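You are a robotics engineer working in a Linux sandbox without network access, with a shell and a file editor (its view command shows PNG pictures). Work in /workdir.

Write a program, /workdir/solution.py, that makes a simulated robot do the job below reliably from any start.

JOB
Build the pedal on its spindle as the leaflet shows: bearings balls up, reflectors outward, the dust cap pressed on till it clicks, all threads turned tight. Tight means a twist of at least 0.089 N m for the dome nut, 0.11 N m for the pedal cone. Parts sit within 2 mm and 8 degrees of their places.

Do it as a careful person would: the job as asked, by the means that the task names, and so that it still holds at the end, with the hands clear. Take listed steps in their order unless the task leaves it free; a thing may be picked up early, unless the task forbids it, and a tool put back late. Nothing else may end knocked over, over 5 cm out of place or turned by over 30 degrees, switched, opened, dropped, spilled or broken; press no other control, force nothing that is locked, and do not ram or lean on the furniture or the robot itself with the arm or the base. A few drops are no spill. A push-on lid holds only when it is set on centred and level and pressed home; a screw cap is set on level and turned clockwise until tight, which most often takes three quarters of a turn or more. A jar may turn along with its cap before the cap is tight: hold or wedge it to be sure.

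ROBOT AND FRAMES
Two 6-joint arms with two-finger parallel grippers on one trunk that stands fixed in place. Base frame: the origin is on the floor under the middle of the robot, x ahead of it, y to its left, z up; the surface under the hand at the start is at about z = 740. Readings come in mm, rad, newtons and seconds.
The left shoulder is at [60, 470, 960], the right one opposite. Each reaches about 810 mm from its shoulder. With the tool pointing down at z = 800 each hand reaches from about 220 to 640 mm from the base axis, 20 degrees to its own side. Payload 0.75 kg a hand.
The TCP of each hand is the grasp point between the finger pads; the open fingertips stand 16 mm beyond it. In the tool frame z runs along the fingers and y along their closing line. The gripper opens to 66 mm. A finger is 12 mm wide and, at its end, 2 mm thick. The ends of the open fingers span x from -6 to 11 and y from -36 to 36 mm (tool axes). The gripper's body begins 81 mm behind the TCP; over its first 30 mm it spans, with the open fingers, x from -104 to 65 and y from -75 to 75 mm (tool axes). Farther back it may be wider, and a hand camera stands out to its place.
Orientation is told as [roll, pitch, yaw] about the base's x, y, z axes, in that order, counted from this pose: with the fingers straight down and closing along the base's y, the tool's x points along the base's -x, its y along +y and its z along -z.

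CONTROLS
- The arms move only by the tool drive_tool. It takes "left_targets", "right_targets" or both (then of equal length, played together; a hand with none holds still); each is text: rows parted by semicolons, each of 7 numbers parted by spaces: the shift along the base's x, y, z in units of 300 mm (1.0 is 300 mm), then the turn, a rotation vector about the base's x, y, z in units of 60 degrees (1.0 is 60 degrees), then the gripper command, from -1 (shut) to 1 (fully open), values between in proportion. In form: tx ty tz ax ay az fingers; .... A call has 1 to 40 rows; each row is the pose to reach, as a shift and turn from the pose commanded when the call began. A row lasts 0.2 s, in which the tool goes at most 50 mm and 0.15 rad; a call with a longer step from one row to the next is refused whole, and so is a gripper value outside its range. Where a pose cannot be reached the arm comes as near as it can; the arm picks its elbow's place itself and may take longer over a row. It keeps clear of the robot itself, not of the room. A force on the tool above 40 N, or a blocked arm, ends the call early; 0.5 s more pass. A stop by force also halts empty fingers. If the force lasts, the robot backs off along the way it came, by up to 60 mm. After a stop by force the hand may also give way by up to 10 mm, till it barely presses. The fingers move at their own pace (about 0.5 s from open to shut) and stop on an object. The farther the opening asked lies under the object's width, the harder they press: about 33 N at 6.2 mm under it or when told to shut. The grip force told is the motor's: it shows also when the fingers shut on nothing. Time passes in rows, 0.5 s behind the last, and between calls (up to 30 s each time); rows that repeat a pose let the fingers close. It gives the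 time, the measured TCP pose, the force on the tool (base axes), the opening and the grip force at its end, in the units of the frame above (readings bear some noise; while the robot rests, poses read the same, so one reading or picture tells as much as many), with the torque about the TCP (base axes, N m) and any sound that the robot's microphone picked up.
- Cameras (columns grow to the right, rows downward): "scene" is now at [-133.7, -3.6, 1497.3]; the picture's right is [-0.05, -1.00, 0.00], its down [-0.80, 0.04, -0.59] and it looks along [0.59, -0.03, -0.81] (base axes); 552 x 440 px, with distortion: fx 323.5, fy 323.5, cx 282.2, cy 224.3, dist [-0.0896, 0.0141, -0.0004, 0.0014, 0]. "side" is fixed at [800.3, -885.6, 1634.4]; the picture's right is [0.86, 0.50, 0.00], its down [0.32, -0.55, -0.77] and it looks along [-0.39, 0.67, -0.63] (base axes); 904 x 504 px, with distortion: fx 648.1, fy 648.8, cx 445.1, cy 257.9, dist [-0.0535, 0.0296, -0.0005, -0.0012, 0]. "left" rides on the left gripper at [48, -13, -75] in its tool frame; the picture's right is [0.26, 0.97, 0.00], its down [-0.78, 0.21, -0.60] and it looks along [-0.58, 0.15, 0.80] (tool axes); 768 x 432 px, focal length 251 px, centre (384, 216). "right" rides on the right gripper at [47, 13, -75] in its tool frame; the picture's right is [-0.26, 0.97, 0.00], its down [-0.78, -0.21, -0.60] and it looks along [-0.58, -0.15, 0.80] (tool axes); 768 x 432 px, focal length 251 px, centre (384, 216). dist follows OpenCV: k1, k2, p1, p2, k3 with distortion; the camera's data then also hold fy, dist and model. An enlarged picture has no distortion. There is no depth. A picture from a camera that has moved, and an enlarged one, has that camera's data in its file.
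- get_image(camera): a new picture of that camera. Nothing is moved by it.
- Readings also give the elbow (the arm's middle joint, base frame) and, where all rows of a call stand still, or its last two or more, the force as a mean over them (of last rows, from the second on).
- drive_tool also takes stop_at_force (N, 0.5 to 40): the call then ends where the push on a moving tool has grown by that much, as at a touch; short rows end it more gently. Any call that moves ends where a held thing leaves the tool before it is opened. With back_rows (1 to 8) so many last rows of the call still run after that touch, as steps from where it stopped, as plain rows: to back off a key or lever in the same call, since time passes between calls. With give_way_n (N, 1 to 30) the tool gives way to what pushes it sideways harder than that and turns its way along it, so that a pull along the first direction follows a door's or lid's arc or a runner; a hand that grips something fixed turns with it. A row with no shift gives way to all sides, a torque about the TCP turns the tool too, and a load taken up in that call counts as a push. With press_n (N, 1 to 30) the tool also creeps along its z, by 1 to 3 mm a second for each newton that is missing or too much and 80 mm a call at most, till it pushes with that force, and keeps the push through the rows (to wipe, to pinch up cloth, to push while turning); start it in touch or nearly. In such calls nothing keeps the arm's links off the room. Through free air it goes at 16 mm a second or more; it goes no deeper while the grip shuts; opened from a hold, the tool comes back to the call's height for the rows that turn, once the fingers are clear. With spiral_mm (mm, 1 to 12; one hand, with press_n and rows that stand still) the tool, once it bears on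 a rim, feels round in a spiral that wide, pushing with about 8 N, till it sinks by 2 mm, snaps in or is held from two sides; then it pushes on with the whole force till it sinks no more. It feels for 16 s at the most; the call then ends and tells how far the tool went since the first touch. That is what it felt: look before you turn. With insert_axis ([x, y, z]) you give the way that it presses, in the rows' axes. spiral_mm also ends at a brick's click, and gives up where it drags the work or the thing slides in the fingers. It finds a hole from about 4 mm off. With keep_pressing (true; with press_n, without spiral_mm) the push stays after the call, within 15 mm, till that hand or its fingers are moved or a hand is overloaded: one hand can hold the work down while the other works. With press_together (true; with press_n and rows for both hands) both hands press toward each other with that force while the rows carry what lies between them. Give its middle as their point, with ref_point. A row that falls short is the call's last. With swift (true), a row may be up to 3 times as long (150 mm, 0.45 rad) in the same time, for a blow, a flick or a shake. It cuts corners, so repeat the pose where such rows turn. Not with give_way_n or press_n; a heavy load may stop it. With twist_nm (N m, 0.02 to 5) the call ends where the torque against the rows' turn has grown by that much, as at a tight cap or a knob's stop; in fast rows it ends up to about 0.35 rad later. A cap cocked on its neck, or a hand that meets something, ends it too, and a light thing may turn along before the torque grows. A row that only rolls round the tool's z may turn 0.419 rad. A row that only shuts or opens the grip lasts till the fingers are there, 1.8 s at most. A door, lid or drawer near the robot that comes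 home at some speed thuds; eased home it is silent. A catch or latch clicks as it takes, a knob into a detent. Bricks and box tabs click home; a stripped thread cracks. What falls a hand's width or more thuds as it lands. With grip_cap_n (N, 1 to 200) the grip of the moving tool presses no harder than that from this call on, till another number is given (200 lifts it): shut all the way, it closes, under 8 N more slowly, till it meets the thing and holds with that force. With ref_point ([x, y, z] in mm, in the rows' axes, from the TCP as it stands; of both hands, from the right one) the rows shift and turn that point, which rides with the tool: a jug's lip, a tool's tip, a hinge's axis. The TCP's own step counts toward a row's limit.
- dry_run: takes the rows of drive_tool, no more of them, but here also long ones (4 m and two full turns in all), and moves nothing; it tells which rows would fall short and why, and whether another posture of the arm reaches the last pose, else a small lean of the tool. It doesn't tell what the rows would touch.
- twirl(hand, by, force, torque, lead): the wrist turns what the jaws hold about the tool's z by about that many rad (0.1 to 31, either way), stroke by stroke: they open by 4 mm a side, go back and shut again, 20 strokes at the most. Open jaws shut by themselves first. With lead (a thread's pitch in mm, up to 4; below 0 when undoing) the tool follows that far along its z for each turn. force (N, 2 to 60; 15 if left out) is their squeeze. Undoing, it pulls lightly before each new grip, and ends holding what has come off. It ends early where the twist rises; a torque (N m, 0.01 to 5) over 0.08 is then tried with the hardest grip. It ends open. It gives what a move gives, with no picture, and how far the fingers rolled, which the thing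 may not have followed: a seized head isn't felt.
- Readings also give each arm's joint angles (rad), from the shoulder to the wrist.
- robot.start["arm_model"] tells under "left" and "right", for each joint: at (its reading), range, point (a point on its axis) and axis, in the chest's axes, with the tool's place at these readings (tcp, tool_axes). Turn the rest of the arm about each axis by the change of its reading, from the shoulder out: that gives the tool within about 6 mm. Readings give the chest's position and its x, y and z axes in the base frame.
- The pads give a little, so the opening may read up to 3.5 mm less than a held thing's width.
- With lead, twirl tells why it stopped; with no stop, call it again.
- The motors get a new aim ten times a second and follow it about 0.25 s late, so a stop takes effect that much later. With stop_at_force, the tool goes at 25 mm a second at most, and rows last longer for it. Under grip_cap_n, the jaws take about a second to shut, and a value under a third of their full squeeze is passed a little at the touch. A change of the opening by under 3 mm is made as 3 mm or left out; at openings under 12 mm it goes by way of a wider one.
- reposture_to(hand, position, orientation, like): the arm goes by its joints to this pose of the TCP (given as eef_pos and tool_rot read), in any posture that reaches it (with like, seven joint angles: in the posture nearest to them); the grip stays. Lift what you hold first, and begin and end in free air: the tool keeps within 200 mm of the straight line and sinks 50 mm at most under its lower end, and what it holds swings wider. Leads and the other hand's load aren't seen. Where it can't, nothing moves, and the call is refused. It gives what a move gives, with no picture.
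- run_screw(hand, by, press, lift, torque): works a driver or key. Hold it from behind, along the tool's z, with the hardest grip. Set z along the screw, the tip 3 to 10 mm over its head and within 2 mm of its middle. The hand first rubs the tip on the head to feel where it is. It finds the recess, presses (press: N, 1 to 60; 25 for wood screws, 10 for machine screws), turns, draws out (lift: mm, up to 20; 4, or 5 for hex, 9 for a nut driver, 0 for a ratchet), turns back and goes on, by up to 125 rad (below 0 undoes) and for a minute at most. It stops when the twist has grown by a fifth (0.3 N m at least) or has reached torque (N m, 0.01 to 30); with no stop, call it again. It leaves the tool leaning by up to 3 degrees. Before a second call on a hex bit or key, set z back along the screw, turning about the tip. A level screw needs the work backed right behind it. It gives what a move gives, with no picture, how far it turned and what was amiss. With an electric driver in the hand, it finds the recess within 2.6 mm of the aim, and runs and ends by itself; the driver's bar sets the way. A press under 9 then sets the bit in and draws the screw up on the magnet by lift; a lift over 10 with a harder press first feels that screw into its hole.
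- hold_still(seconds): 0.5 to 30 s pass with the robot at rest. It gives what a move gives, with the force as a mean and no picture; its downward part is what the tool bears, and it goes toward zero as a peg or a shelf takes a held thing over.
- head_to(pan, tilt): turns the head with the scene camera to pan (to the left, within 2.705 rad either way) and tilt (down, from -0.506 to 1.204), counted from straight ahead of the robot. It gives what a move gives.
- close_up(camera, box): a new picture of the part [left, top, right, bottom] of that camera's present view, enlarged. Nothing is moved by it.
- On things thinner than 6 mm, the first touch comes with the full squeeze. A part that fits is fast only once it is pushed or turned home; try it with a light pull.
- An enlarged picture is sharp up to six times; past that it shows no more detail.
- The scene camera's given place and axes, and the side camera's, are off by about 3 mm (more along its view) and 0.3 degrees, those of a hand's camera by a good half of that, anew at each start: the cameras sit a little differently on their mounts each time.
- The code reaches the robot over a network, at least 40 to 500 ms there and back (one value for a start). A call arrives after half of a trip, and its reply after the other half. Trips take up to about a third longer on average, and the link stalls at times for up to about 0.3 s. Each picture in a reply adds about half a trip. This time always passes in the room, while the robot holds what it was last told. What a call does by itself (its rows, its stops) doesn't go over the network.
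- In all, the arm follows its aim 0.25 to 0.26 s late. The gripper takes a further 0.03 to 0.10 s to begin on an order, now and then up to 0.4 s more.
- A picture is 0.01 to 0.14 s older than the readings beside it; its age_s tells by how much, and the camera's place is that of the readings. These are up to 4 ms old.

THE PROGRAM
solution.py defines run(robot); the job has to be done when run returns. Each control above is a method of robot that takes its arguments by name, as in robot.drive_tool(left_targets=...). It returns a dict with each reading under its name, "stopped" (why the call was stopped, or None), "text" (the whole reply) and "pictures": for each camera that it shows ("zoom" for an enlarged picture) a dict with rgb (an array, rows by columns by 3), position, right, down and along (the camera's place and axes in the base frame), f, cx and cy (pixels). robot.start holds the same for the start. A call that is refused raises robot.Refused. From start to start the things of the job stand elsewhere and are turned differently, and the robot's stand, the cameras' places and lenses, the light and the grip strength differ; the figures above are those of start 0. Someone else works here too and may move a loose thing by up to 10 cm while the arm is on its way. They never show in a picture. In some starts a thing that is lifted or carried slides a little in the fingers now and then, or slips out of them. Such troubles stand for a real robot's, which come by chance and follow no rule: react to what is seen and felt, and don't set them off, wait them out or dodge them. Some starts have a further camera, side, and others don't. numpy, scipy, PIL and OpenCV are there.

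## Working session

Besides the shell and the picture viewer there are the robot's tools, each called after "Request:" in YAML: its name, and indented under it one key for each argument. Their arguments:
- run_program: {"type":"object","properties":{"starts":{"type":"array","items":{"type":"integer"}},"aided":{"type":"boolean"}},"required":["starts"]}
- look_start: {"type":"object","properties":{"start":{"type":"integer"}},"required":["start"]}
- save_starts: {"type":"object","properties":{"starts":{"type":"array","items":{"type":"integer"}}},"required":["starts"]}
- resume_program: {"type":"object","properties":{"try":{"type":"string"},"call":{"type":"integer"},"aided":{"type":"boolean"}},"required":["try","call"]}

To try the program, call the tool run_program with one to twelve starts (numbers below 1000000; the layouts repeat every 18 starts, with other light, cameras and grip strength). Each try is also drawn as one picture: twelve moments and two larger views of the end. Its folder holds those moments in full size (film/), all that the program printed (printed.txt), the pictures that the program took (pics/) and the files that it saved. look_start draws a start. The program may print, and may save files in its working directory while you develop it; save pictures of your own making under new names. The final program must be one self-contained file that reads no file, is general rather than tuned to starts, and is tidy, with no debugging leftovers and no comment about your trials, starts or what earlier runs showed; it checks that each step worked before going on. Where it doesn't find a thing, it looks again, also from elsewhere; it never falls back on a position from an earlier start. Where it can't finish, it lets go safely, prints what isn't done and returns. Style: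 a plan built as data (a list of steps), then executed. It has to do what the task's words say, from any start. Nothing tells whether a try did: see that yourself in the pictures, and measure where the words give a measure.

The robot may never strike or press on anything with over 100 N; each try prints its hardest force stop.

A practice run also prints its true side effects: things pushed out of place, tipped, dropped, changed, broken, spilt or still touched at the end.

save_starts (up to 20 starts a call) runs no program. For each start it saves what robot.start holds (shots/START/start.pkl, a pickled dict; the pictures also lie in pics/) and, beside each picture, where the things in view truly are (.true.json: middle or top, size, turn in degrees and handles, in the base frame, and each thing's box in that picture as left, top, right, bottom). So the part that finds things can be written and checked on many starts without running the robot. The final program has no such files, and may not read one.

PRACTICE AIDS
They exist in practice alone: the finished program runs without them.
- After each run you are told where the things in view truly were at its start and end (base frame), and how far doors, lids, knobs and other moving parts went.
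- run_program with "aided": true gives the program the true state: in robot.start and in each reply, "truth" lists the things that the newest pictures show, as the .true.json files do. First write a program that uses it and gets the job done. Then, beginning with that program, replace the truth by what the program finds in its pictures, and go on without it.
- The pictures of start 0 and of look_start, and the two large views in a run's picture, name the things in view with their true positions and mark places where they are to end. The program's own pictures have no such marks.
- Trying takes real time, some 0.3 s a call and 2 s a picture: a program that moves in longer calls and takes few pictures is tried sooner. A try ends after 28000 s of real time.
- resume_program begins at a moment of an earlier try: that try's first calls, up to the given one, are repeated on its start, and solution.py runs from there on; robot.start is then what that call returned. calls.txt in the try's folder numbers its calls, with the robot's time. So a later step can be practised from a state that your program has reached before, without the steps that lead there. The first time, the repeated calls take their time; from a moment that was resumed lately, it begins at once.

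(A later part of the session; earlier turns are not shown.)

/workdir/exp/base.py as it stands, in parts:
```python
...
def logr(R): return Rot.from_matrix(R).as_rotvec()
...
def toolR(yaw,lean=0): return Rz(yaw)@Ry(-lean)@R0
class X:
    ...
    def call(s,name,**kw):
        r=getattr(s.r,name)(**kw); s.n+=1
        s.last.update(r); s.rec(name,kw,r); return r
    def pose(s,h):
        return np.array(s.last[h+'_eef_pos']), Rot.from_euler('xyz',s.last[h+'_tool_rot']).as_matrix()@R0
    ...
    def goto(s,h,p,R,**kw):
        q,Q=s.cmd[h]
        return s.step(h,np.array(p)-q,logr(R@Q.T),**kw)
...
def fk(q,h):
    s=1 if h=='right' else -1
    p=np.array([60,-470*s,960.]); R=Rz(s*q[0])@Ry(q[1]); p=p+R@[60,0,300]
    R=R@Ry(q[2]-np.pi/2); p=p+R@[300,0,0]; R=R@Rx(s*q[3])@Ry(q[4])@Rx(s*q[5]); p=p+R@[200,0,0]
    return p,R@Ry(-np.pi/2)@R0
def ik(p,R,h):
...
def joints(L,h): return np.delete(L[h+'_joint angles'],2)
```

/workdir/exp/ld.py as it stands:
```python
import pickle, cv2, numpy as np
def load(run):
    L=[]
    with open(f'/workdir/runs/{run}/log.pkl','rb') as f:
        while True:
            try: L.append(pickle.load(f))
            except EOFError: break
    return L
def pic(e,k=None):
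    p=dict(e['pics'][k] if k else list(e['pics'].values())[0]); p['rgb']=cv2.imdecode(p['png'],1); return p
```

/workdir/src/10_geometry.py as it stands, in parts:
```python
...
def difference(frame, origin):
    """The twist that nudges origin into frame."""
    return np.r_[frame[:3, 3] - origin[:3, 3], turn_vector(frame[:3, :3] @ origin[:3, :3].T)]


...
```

```bash
cd /workdir/exp && cat > a4.py <<'EOF'
import base
from dev import *
def jac(q,h):
    a=pose(*base.fk(q,h)); return np.array([difference(pose(*base.fk(q+1e-5*e,h)),a)/1e-5 for e in np.eye(6)]).T
L=load('008_start5'); h='right'
for e in L[3:52]+L[86:100]:
    q=base.joints(e,h); qc=base.ik(*e['cmd'][h],h); J=jac(q,h)
    tau=J.T@np.r_[np.array(e[h+'_wrist_force'])/1000,e[h+'_wrist_torque']]
    print(e['n'],' '.join(f'{v:7.1f}' for v in q/DEG),'|',' '.join(f'{v:5.1f}' for v in (q-qc)*1000),'|',' '.join(f'{v:5.2f}' for v in tau),'|',e[h+'_eef_pos'],e[h+'_elbow'])
EOF
python a4.py
```

```text
3    -0.9    29.9    55.8    -0.3    95.1    -1.0 |   4.0   0.0  24.9  -5.0 -10.5   3.0 | -0.15  1.79  5.15 -0.10  3.66  0.07 | [557.4, -479.3, 1012.8] [261.1, -472.9, 1190.0]
4    -0.2    30.2    62.5    -0.3    88.1    -0.2 |  -3.0  11.0  -1.6  -5.0   5.0  -3.0 | -0.51 -2.75 -2.88 -0.27 -0.84 -0.02 | [559.2, -472.5, 975.2] [262.0, -470.9, 1189.1]
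5    -0.2    30.2    62.5    -0.3    88.1    -0.2 |  -3.0  11.0  -1.6  -5.0   5.0  -3.0 | -0.19 -2.14 -2.58 -0.14 -0.90 -0.04 | [559.2, -472.5, 975.1] [262.0, -470.9, 1189.1]
6    -0.2    30.2    62.5    -0.3    88.1    -0.2 |  -3.0  11.0  -1.6  -5.0   5.0  -3.0 | -0.18 -2.26 -2.61 -0.16 -0.87 -0.05 | [559.2, -472.5, 975.1] [262.0, -470.9, 1189.1]
7    -0.2    30.2    62.5    -0.3    88.1    -0.2 |  -3.0  11.0  -1.6  -5.0   5.0  -3.0 | -0.63 -1.88 -2.28 -0.30 -0.79 -0.00 | [559.2, -472.5, 975.1] [262.0, -470.9, 1189.1]
8    -0.2    30.2    62.5    -0.3    88.1    -0.2 |  -3.0  11.0  -1.6  -5.0   5.0  -3.0 | -0.64 -2.79 -2.66 -0.35 -0.64 -0.00 | [559.2, -472.5, 975.1] [262.0, -470.9, 1189.1]
9    -0.2    30.2    62.5    -0.3    88.1    -0.2 |  -3.0  11.0  -1.6  -5.0   5.0  -3.0 | -0.47 -2.05 -2.48 -0.28 -0.87 -0.01 | [559.2, -472.5, 975.1] [262.0, -470.9, 1189.1]
10    -0.2    30.2    62.5    -0.3    88.1    -0.2 |  -3.0  11.0  -1.6  -5.0   5.0  -3.0 | -0.28 -1.90 -2.30 -0.20 -0.75 -0.05 | [559.2, -472.5, 975.1] [262.0, -470.9, 1189.1]
11    -0.1    30.2    62.5    -0.3    88.1    -0.1 |  -2.2  11.0  -1.9  -5.0   5.3  -2.2 | -0.04 -1.78 -1.53 -0.05 -0.17 -0.00 | [559.3, -472.1, 975.1] [262.0, -469.9, 1189.0]
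12    -0.1    30.2    62.5    -0.3    88.1    -0.1 |  -2.4  10.9  -2.2  -5.0   5.6  -2.4 |  0.12 -2.20 -1.50 -0.06  0.12 -0.02 | [559.3, -472.1, 975.1] [262.0, -469.9, 1189.0]
13    -0.1    30.2    62.6    -0.3    87.9    -0.1 |  -2.6  10.9  -0.5  -5.0   2.0  -2.6 | -0.42 -2.97 -2.65 -0.28 -0.51 -0.02 | [559.5, -471.8, 974.7] [262.0, -469.9, 1189.0]
14    -0.1    30.2    62.6    -0.3    87.9    -0.1 |  -2.8  10.9  -0.8  -5.0   2.3  -2.8 | -0.36 -2.48 -2.46 -0.22 -0.59 -0.03 | [559.5, -471.8, 974.7] [262.0, -469.9, 1189.0]
15    -0.1    30.2    62.6    -0.3    87.9    -0.1 |  -3.0  10.9  -1.1  -5.0   2.6  -3.0 | -0.41 -2.07 -2.28 -0.26 -0.67 -0.03 | [559.5, -471.8, 974.7] [262.0, -469.9, 1189.0]
16     0.1    30.2    62.6    -0.3    87.9     0.1 |   0.8  10.9  -1.4  -5.0   2.9   0.8 | -0.50 -0.78  0.37 -0.29  0.82 -0.05 | [559.7, -470.5, 974.7] [262.0, -469.9, 1189.0]
17     0.1    30.2    62.7    -0.3    87.9     0.1 |   0.6  10.9  -0.7  -5.0   3.2   0.6 | -0.25 -1.72 -2.27 -0.16 -0.86 -0.00 | [559.3, -470.3, 974.1] [262.0, -469.9, 1189.0]
18     0.1    30.2    62.7    -0.3    87.9     0.1 |   0.4  10.8  -1.0  -5.0   3.6   0.4 | -0.55 -1.36 -0.67 -0.28  0.35 -0.00 | [559.2, -470.3, 974.1] [262.0, -469.9, 1189.0]
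19     0.1    30.2    62.7    -0.3    87.8     0.1 |   0.2  10.8  -1.3  -5.0   1.9   0.2 |  0.03 -1.49 -1.66 -0.06 -0.43 -0.03 | [559.4, -470.0, 974.1] [262.0, -469.9, 1189.0]
20     0.1    30.2    62.7    -0.3    87.8     0.1 |   0.0  10.8  -1.6  -5.0   2.2   0.0 | -0.32 -1.62 -1.91 -0.21 -0.58 -0.08 | [559.4, -470.0, 974.0] [262.0, -469.9, 1189.0]
21     0.1    30.2    63.0    -0.3    87.7     0.1 |  -0.2  10.8   4.1  -5.0   1.5  -0.2 | -0.26 -1.94 -2.85 -0.19 -1.24  0.01 | [558.9, -470.1, 972.7] [262.0, -469.9, 1189.0]
22     0.1    30.2    63.0    -0.3    87.7     0.2 |  -0.4  10.8   3.8  -5.0   1.9   0.6 |  0.02 -1.55 -1.57 -0.10 -0.31 -0.07 | [558.9, -469.8, 972.6] [262.0, -469.9, 1189.0]
23    -1.0    30.1    55.7    -0.3    95.0    -1.0 |   3.0   3.0  22.9  -5.0 -12.5   3.0 | -0.10  2.24  5.56 -0.02  3.81  0.05 | [558.4, -479.2, 1012.1] [261.8, -473.0, 1189.9]
24    -0.1    30.3    62.6    -0.3    88.0    -0.1 |  -2.0  13.0   0.4  -5.0   3.0  -2.0 | -0.51 -2.21 -2.88 -0.28 -1.14 -0.02 | [559.2, -471.6, 974.0] [262.9, -470.2, 1188.9]
25     0.1    30.3    62.8    -0.3    87.8     0.1 |   0.0  12.8   0.4  -5.0   2.2   0.0 |  0.41 -1.56 -1.66  0.11 -0.46 -0.01 | [559.5, -470.3, 973.2] [262.9, -470.2, 1188.9]
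26     0.1    30.3    62.8    -0.3    87.7     0.1 |  -2.0  12.6  -2.6  -5.0   4.4  -2.0 | -0.40 -1.95 -1.73 -0.23 -0.24 -0.00 | [559.5, -469.9, 973.2] [262.9, -470.2, 1188.9]
27     0.3    30.3    62.8    -0.3    87.6     0.3 |  -1.0  12.4  -5.6  -5.0   5.6  -1.0 | -0.21 -2.33 -2.31 -0.15 -0.59 -0.00 | [560.1, -468.5, 972.9] [262.9, -469.1, 1188.8]
28     0.4    30.3    63.2    -0.3    87.3     0.4 |  -1.0  12.2  -1.6  -5.0   3.8  -1.0 | -0.51 -1.35 -0.61 -0.28  0.40 -0.04 | [559.4, -467.4, 971.1] [262.9, -469.1, 1188.8]
29     0.5    30.3    63.2    -0.3    87.2     0.6 |  -1.0  11.9  -4.5  -5.0   5.0   0.0 | -0.19 -2.06 -2.12 -0.16 -0.54 -0.03 | [560.1, -466.4, 971.0] [263.0, -468.0, 1189.1]
30     0.7    30.3    63.2    -0.3    87.2     0.7 |   0.0  11.6  -7.4  -5.0   8.1   0.0 | -0.25 -1.54 -0.79 -0.17  0.35 -0.05 | [559.8, -465.1, 971.0] [263.0, -468.0, 1189.1]
31     0.7    30.3    63.4    -0.3    86.9     0.7 |  -2.0  11.4  -6.2  -5.0   6.3  -2.0 | -0.15 -2.22 -1.99 -0.13 -0.33 -0.02 | [560.1, -465.0, 969.8] [263.0, -468.0, 1189.1]
32     0.8    30.3    63.7    -0.3    86.8     0.8 |  -2.0  11.0  -4.0  -5.0   7.4  -2.0 | -0.27 -2.25 -2.14 -0.21 -0.43 -0.06 | [559.4, -463.8, 968.2] [262.9, -467.0, 1189.0]
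33     1.0    30.3    63.8    -0.3    86.5     0.9 |  -1.0  10.7  -4.8  -5.0   5.5  -2.0 |  0.35 -2.84 -2.50  0.06 -0.47 -0.03 | [559.9, -462.6, 967.9] [262.9, -467.0, 1189.0]
34     1.1    30.3    64.3    -0.3    86.1     1.1 |  -1.0  10.3   0.5  -5.0   1.6  -1.0 | -0.45 -2.23 -2.08 -0.27 -0.43 -0.03 | [559.4, -461.3, 965.1] [263.0, -466.0, 1188.9]
35     1.1    30.3    64.3    -0.3    86.1     1.1 |  -3.0  10.0  -2.3  -5.0   4.7  -3.0 | -0.56 -2.30 -2.16 -0.29 -0.44 -0.03 | [559.6, -461.1, 965.1] [263.0, -466.0, 1188.9]
36     1.3    30.3    64.4    -0.3    85.9     1.3 |  -1.0   9.6  -2.9  -5.0   3.8  -1.0 | -0.07 -2.36 -2.09 -0.07 -0.36 -0.02 | [559.9, -459.6, 964.8] [262.9, -465.1, 1189.0]
37    -0.8    30.4    55.1    -0.3    95.3    -0.8 |   6.0   9.0  12.9  -5.0  -7.5   6.0 |  0.05  2.11  5.35 -0.01  3.73  0.04 | [559.6, -477.9, 1012.1] [262.9, -473.0, 1188.9]
38     0.0    30.7    62.2    -0.3    88.2     0.0 |   0.0  20.0  -6.6  -5.0   6.0   0.0 | -0.55 -2.40 -3.19 -0.27 -1.32 -0.04 | [560.3, -471.3, 972.5] [263.8, -470.0, 1187.0]
39     0.0    30.7    62.3    -0.3    88.1     0.0 |  -2.0  19.8  -8.6  -5.0   8.2  -2.0 | -0.41 -1.64 -2.80 -0.24 -1.37 -0.03 | [560.3, -471.2, 972.2] [263.8, -470.0, 1187.0]
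40     0.2    30.7    62.7    -0.3    87.7     0.2 |  -1.0  19.6  -4.6  -5.0   4.4  -1.0 | -0.81 -1.96 -3.14 -0.39 -1.50 -0.00 | [560.2, -469.4, 969.8] [264.1, -468.9, 1187.0]
41     0.4    30.7    62.8    -0.3    87.7     0.4 |   1.0  19.4  -5.6  -5.0   7.6   1.0 | -0.35 -1.98 -2.16 -0.24 -0.63 -0.06 | [559.9, -467.7, 969.5] [264.1, -468.9, 1187.0]
42     0.4    30.7    62.8    -0.3    87.5     0.4 |  -1.0  19.2  -8.6  -5.0   6.8  -1.0 | -0.80 -2.35 -2.96 -0.41 -1.14 -0.02 | [560.2, -467.5, 969.1] [264.1, -468.9, 1187.0]
43     0.5    30.7    63.3    -0.3    87.2     0.6 |  -1.0  18.9  -2.5  -5.0   5.0   0.0 | -0.37 -1.79 -3.00 -0.23 -1.46 -0.01 | [559.7, -466.7, 966.7] [264.9, -468.2, 1186.9]
44     0.7    30.7    63.3    -0.3    87.1     0.7 |   0.0  18.6  -5.4  -5.0   6.1   0.0 | -0.24 -1.77 -2.55 -0.13 -1.08 -0.00 | [559.9, -465.2, 966.6] [263.9, -467.9, 1187.0]
45     0.7    30.7    63.4    -0.3    87.0     0.7 |  -2.0  18.4  -6.2  -5.0   7.3  -2.0 |  0.00 -1.75 -2.46 -0.08 -0.99 -0.04 | [560.1, -465.1, 966.1] [265.0, -468.0, 1187.1]
46     0.8    30.7    63.9    -0.3    86.6     0.8 |  -2.0  18.0  -1.0  -5.0   3.4  -2.0 | -0.31 -1.76 -2.74 -0.20 -1.23 -0.04 | [559.3, -463.9, 963.4] [265.2, -467.0, 1186.8]
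47     1.0    30.7    63.9    -0.3    86.5     1.0 |  -1.0  17.7  -3.8  -5.0   5.5  -1.0 | -0.65 -1.61 -2.72 -0.29 -1.29 -0.01 | [559.5, -462.5, 963.3] [265.2, -467.0, 1186.8]
48     1.1    30.7    64.0    -0.3    86.3     1.1 |  -1.0  17.3  -4.5  -5.0   4.6  -1.0 | -0.32 -2.38 -3.05 -0.22 -1.18 -0.05 | [559.9, -461.3, 962.9] [264.9, -466.1, 1187.0]
49     1.1    30.8    64.2    -0.3    86.1     1.1 |  -3.0  19.0  -3.3  -5.0   4.7  -3.0 |  0.01 -2.35 -2.94 -0.05 -1.10 -0.02 | [559.9, -460.9, 961.7] [264.9, -466.1, 1187.0]
50     1.3    30.8    64.5    -0.3    85.8     1.3 |  -1.0  18.6  -0.9  -5.0   1.8  -1.0 | -0.52 -2.20 -2.96 -0.29 -1.21 -0.06 | [559.6, -459.4, 960.2] [265.0, -464.9, 1186.9]
51    -0.8    30.6    55.5    -0.3    95.0    -0.9 |   6.0  12.0  19.9  -5.0 -12.5   4.0 |  0.24  2.42  5.03  0.07  3.21  0.02 | [559.4, -478.3, 1009.0] [264.1, -473.1, 1188.0]
86     1.0    30.8    64.2    -0.3    86.2     1.0 |  -3.0  19.3  -0.5  -5.0   2.6  -3.0 | -0.42 -1.52 -2.72 -0.24 -1.32 -0.05 | [559.4, -462.1, 961.6] [265.0, -466.1, 1187.2]
87    -0.9    30.6    55.4    -0.3    95.2    -0.9 |   4.0  12.0  17.9  -5.0  -8.5   4.0 |  0.01  2.15  4.68 -0.01  3.03  0.04 | [558.9, -479.2, 1009.4] [264.0, -473.0, 1187.9]
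88    -0.1    30.7    62.6    -0.3    88.0    -0.1 |  -2.0  20.0   0.4  -5.0   3.0  -2.0 | -0.25 -2.00 -3.52 -0.17 -1.83 -0.03 | [559.3, -471.5, 970.3] [263.9, -470.1, 1187.1]
89     0.4    30.7    63.5    -0.3    87.3     0.4 |  -1.0  19.2   3.4  -5.0   3.8  -1.0 | -0.63 -2.22 -4.11 -0.34 -2.21 -0.05 | [558.4, -467.7, 965.8] [265.0, -469.2, 1187.0]
90     0.8    30.8    63.9    -0.3    86.6     0.8 |  -2.0  20.0  -1.0  -5.0   3.4  -2.0 |  0.05 -2.26 -3.47 -0.06 -1.60 -0.06 | [559.1, -464.0, 963.0] [265.1, -467.0, 1186.9]
91     1.3    30.8    64.4    -0.3    85.9     1.2 |  -1.0  18.6  -2.9  -5.0   3.8  -3.0 | -0.20 -2.03 -2.97 -0.13 -1.31 -0.04 | [559.6, -460.0, 960.6] [264.9, -466.1, 1187.1]
92     1.7    30.8    65.3    -0.3    85.1     1.7 |  -2.0  16.8   2.7  -5.0   2.0  -2.0 | -0.21 -2.30 -3.14 -0.14 -1.28 -0.01 | [558.7, -455.9, 955.6] [265.0, -464.1, 1187.0]
93     2.2    30.8    65.8    -0.3    84.4     2.2 |  -2.0  14.7   0.8  -5.0   1.9  -2.0 | -0.00 -1.98 -2.83 -0.04 -1.18 -0.04 | [558.9, -451.8, 953.1] [264.9, -461.9, 1186.8]
94     2.6    30.8    66.2    -0.3    83.9     2.6 |  -3.0  12.3  -1.6  -5.0   4.7  -3.0 | -0.17 -2.28 -2.59 -0.11 -0.82 -0.01 | [559.0, -448.0, 951.0] [264.0, -461.0, 1187.0]
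95     3.2    30.8    66.8    -0.2    83.1     3.1 |   0.1   9.6   0.4  -3.0   2.3  -1.9 | -0.05 -2.33 -2.26 -0.09 -0.54 -0.02 | [558.7, -443.5, 947.6] [264.0, -459.0, 1187.1]
96     3.6    30.8    67.2    -0.2    82.5     3.6 |  -0.9   6.7  -1.0  -3.0   3.7  -0.9 | -0.61 -2.34 -2.12 -0.32 -0.38 -0.06 | [559.2, -439.6, 945.9] [264.0, -457.0, 1187.2]
97     4.0    31.0    67.8    -0.2    81.8     4.1 |  -1.9   6.4   1.0  -3.0   3.0   0.1 | -0.23 -2.64 -2.21 -0.14 -0.30 -0.04 | [558.9, -435.9, 940.7] [265.0, -456.0, 1186.1]
98     4.4    31.2    68.1    -0.2    81.2     4.4 |  -2.8   6.9  -0.5  -3.0   3.0  -2.8 | -0.32 -2.10 -1.68 -0.15 -0.10 -0.03 | [559.1, -432.2, 937.8] [266.1, -454.1, 1186.1]
99    -0.9    30.9    55.5    -0.3    95.4    -0.9 |   4.0  17.0  19.9  -5.0  -5.5   4.0 |  0.32  1.97  3.39  0.11  1.90  0.03 | [558.6, -478.9, 1005.8] [265.2, -472.8, 1187.1]
```

```bash
cd /workdir && cat > exp/e5.py <<'EOF'
def run(robot):
    x=X(robot); t0=time.time(); S=int(os.getcwd().split('start')[-1])
    x.goto('left',(350,400,1000),toolR(0)); x.goto('right',(350,-400,1000),toolR(0))
    q0={}
    for h,s in(('left',-1),('right',1)):
        p=np.array([590,-440*s,920.]); x.call('reposture_to',hand=h,position=list(p),orientation=[0,0,0]); x.cmd[h]=(p,toolR(0)); q0[h]=ik(p,toolR(0),h)
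    data=[]
    def both(qs,n,hold,tag):
        kw={}
        for h in qs:
            p,R=x.cmd[h]; q0=ik(p,R,h); rows=[]
            for k in list(range(1,n+1))+[n]*hold:
                P,Q=fk(q0+(qs[h]-q0)*k/n,h); rows.append(' '.join(f'{v:.7f}' for v in [*((P-p)/300),*(logr(Q@R.T)/(np.pi/3)),1]))
            kw[h+'_targets']=';'.join(rows); x.cmd[h]=(P,Q)
        r=x.call('drive_tool',**kw)
        data.append((tag,{h:(qs[h],ik(*x.pose(h),h),joints(x.last,h),x.last[h+'_eef_pos']) for h in qs}))
    E=np.eye(6)
    sets=[{'left':E[0],'right':E[4]},{'left':E[2],'right':E[1]}] if S==5 else [{'left':E[3],'right':E[5]},{'left':-E[1]+2*E[2]-E[4],'right':-E[2]}]
    for i,d in enumerate(sets):
        both({h:q0[h]-0.08*d[h] for h in q0},4,0,None)
        both(q0,8,0,None)
        for k in range(40): both({h:q0[h]+0.0005*k*d[h] for h in q0},1,0,i)
    pickle.dump((data,sets),open('data.pkl','wb'))
EOF
cat exp/base.py exp/e5.py > solution.py
```

```text
(no output)
```

Request:
run_program:
  starts: [5,14]
  aided: true

```text
start 5: the program ran to its end; ended at 94 s after 88 calls; force stops 0; side effects: none; picture: runs/009_start5/film.png
truly, at the start (base frame, mm): pedal spindle middle [477.0, 121.0, 805.0], turned -22.0 degrees; blue seal middle [467.0, -68.0, 758.0], turned -77.0 degrees; pedal bearing middle [480.0, -123.0, 760.0], turned -77.0 degrees; studded end plate middle [584.0, 470.0, 785.0], turned 47.0 degrees; pedal barrel middle [491.0, 278.0, 782.0], turned 11.0 degrees; rubber tread block middle [499.0, 322.0, 782.0], turned -117.0 degrees; amber reflector middle [612.0, -175.0, 779.0], turned -77.0 degrees; rubber tread block middle [464.0, 371.0, 782.0], turned 103.0 degrees; amber reflector middle [623.0, -221.0, 779.0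], turned -77.0 degrees; outer end plate middle [411.0, 428.0, 762.0], turned -81.0 degrees; pedal washer middle [494.0, -182.0, 759.0], turned -77.0 degrees; pedal washer middle [506.0, -235.0, 759.0], turned -77.0 degrees; pedal bearing middle [550.0, -163.0, 760.0], turned -77.0 degrees; dome nut middle [579.0, -138.0, 756.0], turned -100.0 degrees; dome nut middle [522.0, -92.0, 756.0], turned 27.0 degrees; pedal cone middle [608.0, -269.0, 750.0], turned 7.0 degrees
truly, at the end (base frame, mm): pedal spindle middle [477.0, 121.0, 805.0], turned -22.0 degrees; blue seal middle [467.0, -68.0, 758.0], turned -77.0 degrees; pedal bearing middle [480.0, -123.0, 760.0], turned -77.0 degrees; studded end plate middle [584.0, 470.0, 785.0], turned 47.0 degrees; pedal barrel middle [491.0, 278.0, 782.0], turned 11.0 degrees; rubber tread block middle [499.0, 322.0, 782.0], turned -117.0 degrees; amber reflector middle [612.0, -175.0, 779.0], turned -77.0 degrees; rubber tread block middle [464.0, 371.0, 782.0], turned 103.0 degrees; amber reflector middle [623.0, -221.0, 779.0], turned -77.0 degrees; outer end plate middle [411.0, 428.0, 762.0], turned -81.0 degrees; pedal washer middle [494.0, -182.0, 759.0], turned -77.0 degrees; pedal washer middle [506.0, -235.0, 759.0], turned -77.0 degrees; pedal bearing middle [550.0, -163.0, 760.0], turned -77.0 degrees; dome nut middle [579.0, -138.0, 756.0], turned -100.0 degrees; dome nut middle [522.0, -92.0, 756.0], turned 27.0 degrees; pedal cone middle [608.0, -269.0, 750.0], turned 7.0 degrees

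start 14: the program ran to its end; ended at 78 s after 88 calls; force stops 0; side effects: none; picture: runs/009_start14/film.png
truly, at the start (base frame, mm): pedal spindle middle [483.0, 64.0, 805.0], turned 59.0 degrees; blue seal middle [449.0, -99.0, 758.0], turned -76.0 degrees; pedal bearing middle [463.0, -154.0, 760.0], turned -76.0 degrees; studded end plate middle [511.0, 379.0, 789.0], turned 9.0 degrees; pedal barrel middle [462.0, 285.0, 782.0], turned -100.0 degrees; rubber tread block middle [416.0, 297.0, 782.0], turned -127.0 degrees; amber reflector middle [596.0, -203.0, 779.0], turned -76.0 degrees; rubber tread block middle [378.0, 235.0, 782.0], turned 35.0 degrees; amber reflector middle [607.0, -250.0, 779.0], turned -76.0 degrees; outer end plate middle [356.0, 346.0, 762.0], turned -76.0 degrees; pedal washer middle [477.0, -212.0, 759.0], turned -76.0 degrees; pedal washer middle [491.0, -266.0, 759.0], turned -76.0 degrees; pedal bearing middle [533.0, -193.0, 760.0], turned -76.0 degrees; dome nut middle [501.0, -116.0, 756.0], turned 40.0 degrees; dome nut middle [527.0, -149.0, 756.0], turned 25.0 degrees; pedal cone middle [530.0, -317.0, 744.0], turned 125.0 degrees
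truly, at the end (base frame, mm): pedal spindle middle [483.0, 64.0, 805.0], turned 59.0 degrees; blue seal middle [449.0, -99.0, 758.0], turned -76.0 degrees; pedal bearing middle [463.0, -154.0, 760.0], turned -76.0 degrees; studded end plate middle [511.0, 379.0, 789.0], turned 9.0 degrees; pedal barrel middle [462.0, 285.0, 782.0], turned -100.0 degrees; rubber tread block middle [416.0, 297.0, 782.0], turned -127.0 degrees; amber reflector middle [596.0, -203.0, 779.0], turned -76.0 degrees; rubber tread block middle [378.0, 235.0, 782.0], turned 35.0 degrees; amber reflector middle [607.0, -250.0, 779.0], turned -76.0 degrees; outer end plate middle [356.0, 346.0, 762.0], turned -76.0 degrees; pedal washer middle [477.0, -212.0, 759.0], turned -76.0 degrees; pedal washer middle [491.0, -266.0, 759.0], turned -76.0 degrees; pedal bearing middle [533.0, -193.0, 760.0], turned -76.0 degrees; dome nut middle [501.0, -116.0, 756.0], turned 40.0 degrees; dome nut middle [527.0, -149.0, 756.0], turned 25.0 degrees; pedal cone middle [530.0, -317.0, 744.0], turned 125.0 degrees
```

```bash
cd /workdir/exp; cat > a5.py <<'EOF'
import pickle,numpy as np,base,glob
for s in(5,14):
    data,sets=pickle.load(open(sorted(glob.glob(f'../runs/*_start{s}/data.pkl'))[-1],'rb'))
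    for i,d in enumerate(sets):
        for h in d:
            R=[r[h] for t,r in data if t==i]
            v=(base.fk(R[0][0]+1e-3*d[h],h)[0]-base.fk(R[0][0],h)[0]); P=np.array([r[3] for r in R]); P-=P[0]
            print(d[h],'mm/mrad',v.round(2)); a=P@v/(v@v)
            print('  along',' '.join(f'{u:.1f}' for u in a))
            print('  aside',' '.join(f'{u:.1f}' for u in np.linalg.norm(P-np.outer(a,v),axis=1)))
            Q=np.array([r[2] for r in R]); 
            for j in range(6):
                if np.ptp(Q[:,j])>0: print('   J',j,' '.join(f'{u:.0f}' for u in (Q[:,j]-Q[0,j])/np.radians(.1)))
EOF
python a5.py
```

```text
[1. 0. 0. 0. 0. 0.] mm/mrad [-0.03 -0.53  0.  ]
  along 0.0 0.0 1.1 1.1 2.3 2.3 3.8 4.3 6.2 6.2 6.4 6.2 6.4 7.6 7.6 7.6 8.5 9.6 9.6 11.5 11.5 13.4 13.6 13.6 13.6 14.8 14.8 14.7 16.9 18.6 18.6 18.6 18.6 18.6 21.0 21.0 21.0 22.0 22.0 23.9
  aside 0.0 0.0 0.1 0.1 0.1 0.1 0.0 0.0 0.1 0.1 0.1 0.1 0.1 0.2 0.2 0.2 0.2 0.0 0.0 0.2 0.2 0.1 0.1 0.1 0.1 0.4 0.4 0.3 0.6 0.8 0.8 0.8 0.8 0.8 1.0 1.0 1.0 0.6 0.6 0.8
   J 0 0 0 1 1 2 2 3 3 4 4 4 4 4 5 5 5 5 6 6 7 7 8 8 8 8 9 9 9 10 11 11 11 11 11 12 12 12 13 13 14
   J 1 0 0 0 0 0 0 0 0 0 0 0 0 0 0 0 0 0 0 0 0 0 0 0 0 0 0 0 0 1 2 2 2 2 2 2 2 2 2 2 2
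   J 2 0 0 0 0 0 0 0 0 0 0 0 0 0 0 0 0 0 0 0 0 0 0 0 0 0 0 0 0 -3 -3 -3 -3 -3 -3 -3 -3 -3 -3 -3 -3
   J 5 0 0 1 1 1 1 2 1 1 1 1 1 1 1 1 1 1 1 1 1 1 2 2 2 1 1 1 1 1 1 1 1 1 1 1 1 1 2 2 3
[0. 0. 0. 0. 1. 0.] mm/mrad [-0.2  -0.01  0.  ]
  along 0.0 0.0 0.0 0.0 0.0 0.0 0.0 4.5 5.0 11.5 11.5 11.5 11.5 11.5 11.5 11.5 11.5 11.5 11.5 11.5 11.5 11.5 13.5 13.5 20.5 21.0 21.0 20.5 20.5 21.0 20.5 20.5 20.5 20.5 20.5 20.5 20.5 20.5 20.5 20.5
  aside 0.0 0.0 0.0 0.0 0.0 0.0 0.0 0.8 0.9 0.5 0.4 0.4 0.4 0.4 0.4 0.4 0.4 0.4 0.4 0.4 0.4 0.4 0.9 0.9 0.9 0.0 0.0 0.0 0.0 0.0 0.0 0.0 0.0 0.0 0.0 0.0 0.0 0.0 0.0 0.0
   J 1 0 0 0 0 0 0 0 1 1 1 1 1 1 1 1 1 1 1 1 1 1 1 2 2 1 1 1 1 1 1 1 1 1 1 1 1 1 1 1 1
   J 2 0 0 0 0 0 0 0 1 1 -1 -1 -1 -1 -1 -1 -1 -1 -1 -1 -1 -1 -1 0 0 0 -2 -2 -2 -2 -2 -2 -2 -2 -2 -2 -2 -2 -2 -2 -2
   J 4 0 0 0 0 0 0 0 0 0 6 6 6 6 6 6 6 6 6 6 6 6 6 6 6 10 13 13 13 13 13 13 13 13 13 13 13 13 13 13 13
[0. 0. 1. 0. 0. 0.] mm/mrad [-0.24  0.01 -0.3 ]
  along 0.0 5.2 5.2 7.0 7.0 12.5 12.5 12.7 12.7 12.9 13.1 13.1 13.1 13.1 13.1 13.1 13.1 13.1 13.1 13.1 16.0 16.0 16.0 16.0 16.0 16.0 16.0 16.0 16.0 18.8 18.8 18.8 18.8 18.8 18.8 19.9 20.4 20.4 20.4 20.4
  aside 0.0 0.2 0.2 0.3 0.3 0.1 0.1 0.2 0.2 0.1 0.1 0.1 0.1 0.1 0.1 0.1 0.1 0.1 0.1 0.1 0.2 0.2 0.2 0.2 0.2 0.2 0.2 0.2 0.1 0.3 0.3 0.3 0.3 0.3 0.3 0.4 0.5 0.5 0.5 0.5
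   J 2 0 3 3 4 4 7 7 7 7 7 7 7 7 7 7 7 7 7 7 7 9 9 9 9 9 9 9 9 9 11 11 11 11 11 11 11 11 11 11 12
   J 4 0 0 0 0 0 0 0 0 0 0 0 0 0 0 0 0 0 0 0 0 0 0 0 0 0 0 0 0 0 0 0 0 0 0 0 0 1 1 1 1
[0. 1. 0. 0. 0. 0.] mm/mrad [-0.04 -0.   -0.53]
  along 0.0 0.0 0.0 0.0 0.0 2.0 2.2 2.2 2.2 2.2 2.2 7.9 8.1 8.1 8.3 8.3 8.3 8.8 9.0 10.5 12.8 12.8 13.4 13.4 13.4 13.6 13.6 14.3 14.8 15.0 19.4 19.4 19.4 21.1 21.1 21.1 21.1 21.1 21.1 21.7
  aside 0.0 0.0 0.0 0.0 0.0 0.2 0.2 0.2 0.2 0.2 0.2 0.2 0.2 0.2 0.2 0.2 0.2 0.2 0.1 0.5 0.2 0.2 0.2 0.2 0.2 0.2 0.2 0.1 0.4 0.4 0.1 0.1 0.1 0.2 0.2 0.2 0.2 0.2 0.2 0.1
   J 1 0 0 0 0 0 1 1 1 1 1 1 5 5 5 5 5 5 6 6 6 8 8 8 8 8 8 8 9 9 9 11 11 11 12 12 12 12 12 12 13
   J 2 0 0 0 0 0 0 0 0 0 0 0 -1 -1 -1 -1 -1 -1 -1 -1 -1 -1 -1 -1 -1 -1 -1 -1 -2 -1 -1 0 0 0 0 -1 -1 -1 -1 -1 -1
   J 4 0 0 0 0 0 0 0 0 0 0 0 1 1 1 1 1 1 1 1 -1 2 2 2 2 2 2 2 2 0 -1 0 0 0 0 0 0 0 0 0 0
[0. 0. 0. 1. 0. 0.] mm/mrad [-0.01 -0.2   0.  ]
  along 0.0 0.0 0.5 3.5 3.5 3.5 3.5 3.5 6.6 6.6 6.6 6.6 6.6 6.6 6.6 9.1 9.1 9.1 9.1 9.2 9.2 9.2 9.2 9.2 9.2 9.2 9.2 20.7 20.7 20.7 20.7 20.7 20.7 20.7 20.7 20.7 20.7 20.7 20.7 20.7
  aside 0.0 0.0 0.1 0.2 0.2 0.2 0.2 0.2 0.1 0.1 0.1 0.1 0.1 0.1 0.1 0.1 0.2 0.2 0.2 0.6 0.6 0.6 0.6 0.6 0.6 0.6 0.6 0.5 0.5 0.5 0.5 0.5 0.5 0.5 0.4 0.4 0.4 0.5 0.4 0.5
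   J 0 0 0 0 0 0 0 0 0 0 0 0 0 0 0 0 0 0 0 0 0 1 1 1 1 1 1 1 0 0 0 0 0 0 0 0 0 0 0 0 0
   J 2 0 0 0 0 0 0 0 0 0 0 0 0 0 0 0 0 0 0 0 0 0 0 0 0 0 0 0 -1 -1 -1 -1 0 -1 -1 0 0 0 -1 0 -1
   J 3 0 0 1 2 2 2 2 2 4 4 4 4 4 4 4 6 6 6 6 6 6 6 6 6 6 6 6 12 12 12 12 12 12 12 12 12 12 12 12 12
   J 4 0 0 -1 -1 -1 -1 -1 -1 -1 -1 -1 -1 -1 -1 -1 -1 -1 -1 -1 1 1 1 1 1 1 1 1 0 0 0 0 0 0 0 0 0 0 0 0 0
   J 5 0 0 0 0 0 0 0 0 0 0 0 0 0 0 0 0 0 0 0 0 0 0 0 0 0 0 0 -1 -1 -1 -1 -1 -1 -1 -1 -1 -1 -1 -1 -1
[0. 0. 0. 0. 0. 1.] mm/mrad [0. 0. 0.]
  along nan nan nan nan nan nan nan nan nan nan nan nan nan nan nan nan nan nan nan nan nan nan nan nan nan nan nan nan nan nan nan nan nan nan nan nan nan nan nan nan
  aside nan nan nan nan nan nan nan nan nan nan nan nan nan nan nan nan nan nan nan nan nan nan nan nan nan nan nan nan nan nan nan nan nan nan nan nan nan nan nan nan
   J 0 0 0 0 0 0 0 0 0 0 -1 -1 -1 -1 -1 -1 -1 -1 -1 -1 -1 -1 -1 -1 -1 -1 -1 -1 -1 -1 -1 -1 -1 -1 -1 -1 -1 -1 -1 -1 -1
   J 5 0 0 0 0 0 0 0 0 0 1 1 1 1 1 1 1 3 3 3 3 3 3 3 5 5 5 5 5 5 7 8 8 8 8 8 8 10 10 10 10
[ 0. -1.  2.  0. -1.  0.] mm/mrad [-0.24  0.01 -0.06]
  along 0.0 0.0 2.9 2.9 6.0 6.3 6.3 6.0 6.0 6.0 6.0 6.0 6.6 6.6 6.6 6.6 6.6 6.6 6.6 6.6 11.1 11.2 11.1 11.1 11.1 11.1 11.1 11.1 11.1 11.1 11.1 11.1 14.4 14.8 15.3 15.3 15.3 15.3 19.1 19.5
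  aside 0.0 0.0 0.8 0.8 0.7 0.8 0.8 0.7 0.7 0.7 0.7 0.7 1.7 1.7 1.7 1.7 1.7 1.7 1.7 1.7 1.8 1.7 1.8 1.8 1.8 1.8 1.8 1.8 1.8 1.8 1.8 1.8 1.9 1.9 1.9 1.9 1.9 1.9 2.2 2.2
   J 1 0 0 -2 -2 -3 -3 -3 -3 -3 -3 -3 -3 -5 -5 -5 -5 -5 -5 -5 -5 -7 -7 -7 -7 -7 -7 -7 -7 -7 -7 -7 -7 -9 -9 -9 -10 -10 -10 -12 -12
   J 2 0 0 2 2 6 6 6 6 6 6 6 6 7 7 7 7 7 7 7 7 11 11 11 11 11 11 11 11 11 11 11 11 15 15 17 17 17 17 21 21
   J 4 0 0 0 0 -2 -2 -2 -2 -2 -2 -2 -2 -2 -2 -2 -2 -2 -2 -2 -2 -4 -4 -4 -4 -4 -4 -4 -4 -4 -4 -4 -4 -6 -6 -7 -7 -7 -7 -8 -9
[-0. -0. -1. -0. -0. -0.] mm/mrad [0.24 0.01 0.3 ]
  along 0.0 0.0 0.0 0.0 2.8 2.8 2.8 4.9 4.9 4.9 4.9 4.9 4.8 4.8 5.0 5.9 5.9 5.9 5.9 8.2 8.2 8.2 11.3 12.1 12.1 12.1 12.1 12.1 12.1 12.1 12.1 12.1 12.1 12.1 12.1 15.7 15.9 15.9 17.4 17.4
  aside 0.0 0.0 0.0 0.0 0.1 0.1 0.1 0.6 0.6 0.6 0.6 0.6 0.7 0.7 0.8 0.8 0.8 0.8 0.8 0.8 0.8 0.8 0.9 1.3 1.3 1.3 1.3 1.3 1.3 1.3 1.3 1.3 1.3 1.3 1.3 0.8 0.7 0.7 1.2 1.2
   J 2 0 0 0 0 -2 -2 -2 -2 -2 -2 -2 -2 -2 -2 -2 -3 -3 -3 -3 -4 -4 -4 -6 -6 -6 -6 -6 -6 -6 -6 -6 -6 -6 -6 -6 -9 -9 -9 -9 -9
   J 4 0 0 0 0 0 0 0 -2 -2 -2 -2 -2 -2 -2 -2 -2 -2 -2 -2 -2 -2 -2 -3 -4 -4 -4 -4 -4 -4 -4 -4 -4 -4 -4 -4 -2 -1 -1 -4 -4
   J 5 0 0 0 0 0 0 0 0 0 -1 -1 -1 -2 -2 -2 -2 -2 -2 -2 -2 -2 -2 -2 -2 -2 -2 -2 -2 -2 -2 -2 -2 -2 -2 -2 -2 -2 -2 -2 -2/workdir/exp/a5.py:8: RuntimeWarning: invalid value encountered in divide
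  print(d[h],'mm/mrad',v.round(2)); a=P@v/(v@v)
```

```bash
cd /workdir
ls -la runs/009_start5 runs/009_start5/*/ | head -50; df -h /workdir /tmp; head -5 runs/009_start5/calls.txt | cut -c1-200; nproc; free -m
```

```text
runs/009_start5:
total 3556
drwxr-xr-x  4 agent agent    4096 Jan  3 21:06 .
drwxr-xr-x 12 agent agent    4096 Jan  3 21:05 ..
-rw-r--r--  1 agent agent    1839 Jan  1  1970 calls.txt
-rw-r--r--  1 agent agent   46343 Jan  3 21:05 data.pkl
drwxr-xr-x  2 agent agent    4096 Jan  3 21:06 film
-rw-r--r--  1 agent agent 1030492 Jan  1  1970 film.png
-rw-r--r--  1 agent agent 2529410 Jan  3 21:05 log.pkl
drwxr-xr-x  2 agent agent    4096 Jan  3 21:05 pics
-rw-r--r--  1 agent agent       0 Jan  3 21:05 printed.txt
-rw-r--r--  1 agent agent    4842 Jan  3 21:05 solution.py

runs/009_start5/film/:
total 2340
drwxr-xr-x 2 agent agent   4096 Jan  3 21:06 .
drwxr-xr-x 4 agent agent   4096 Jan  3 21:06 ..
-rw-r--r-- 1 agent agent 210177 Jan  1  1970 00_0s.png
-rw-r--r-- 1 agent agent 196417 Jan  1  1970 01_13s.png
-rw-r--r-- 1 agent agent 196082 Jan  1  1970 02_19s.png
-rw-r--r-- 1 agent agent 196097 Jan  1  1970 03_30s.png
-rw-r--r-- 1 agent agent 195841 Jan  1  1970 04_36s.png
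-rw-r--r-- 1 agent agent 195993 Jan  1  1970 05_47s.png
-rw-r--r-- 1 agent agent 196332 Jan  1  1970 06_53s.png
-rw-r--r-- 1 agent agent 196290 Jan  1  1970 07_64s.png
-rw-r--r-- 1 agent agent 195936 Jan  1  1970 08_69s.png
-rw-r--r-- 1 agent agent 196201 Jan  1  1970 09_81s.png
-rw-r--r-- 1 agent agent 196115 Jan  1  1970 10_87s.png
-rw-r--r-- 1 agent agent 207874 Jan  1  1970 11_94s.png

runs/009_start5/pics/:
total 1876
drwxr-xr-x 2 agent agent   4096 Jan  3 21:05 .
drwxr-xr-x 4 agent agent   4096 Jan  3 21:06 ..
-rw-r--r-- 1 agent agent    196 Jan  1  1970 000_left.json
-rw-r--r-- 1 agent agent 422854 Jan  1  1970 000_left.png
-rw-r--r-- 1 agent agent    195 Jan  1  1970 000_right.json
-rw-r--r-- 1 agent agent 402986 Jan  1  1970 000_right.png
-rw-r--r-- 1 agent agent    275 Jan  1  1970 000_scene.json
-rw-r--r-- 1 agent agent 328437 Jan  1  1970 000_scene.png
-rw-r--r-- 1 agent agent    276 Jan  1  1970 000_side.json
-rw-r--r-- 1 agent agent 732647 Jan  1  1970 000_side.png
Filesystem      Size  Used Avail Use% Mounted on
/dev/vda        252G  1.6G   80G   2% /
/dev/vda        252G  1.6G   80G   2% /
1 2.1 s drive_tool
2 4.9 s drive_tool
3 6.9 s reposture_to
4 8.9 s reposture_to
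5 10.4 s drive_tool
2
               total        used        free      shared  buff/cache   available
Mem:            3984         309        3557          13         335        3675
Swap:              0           0           0
```

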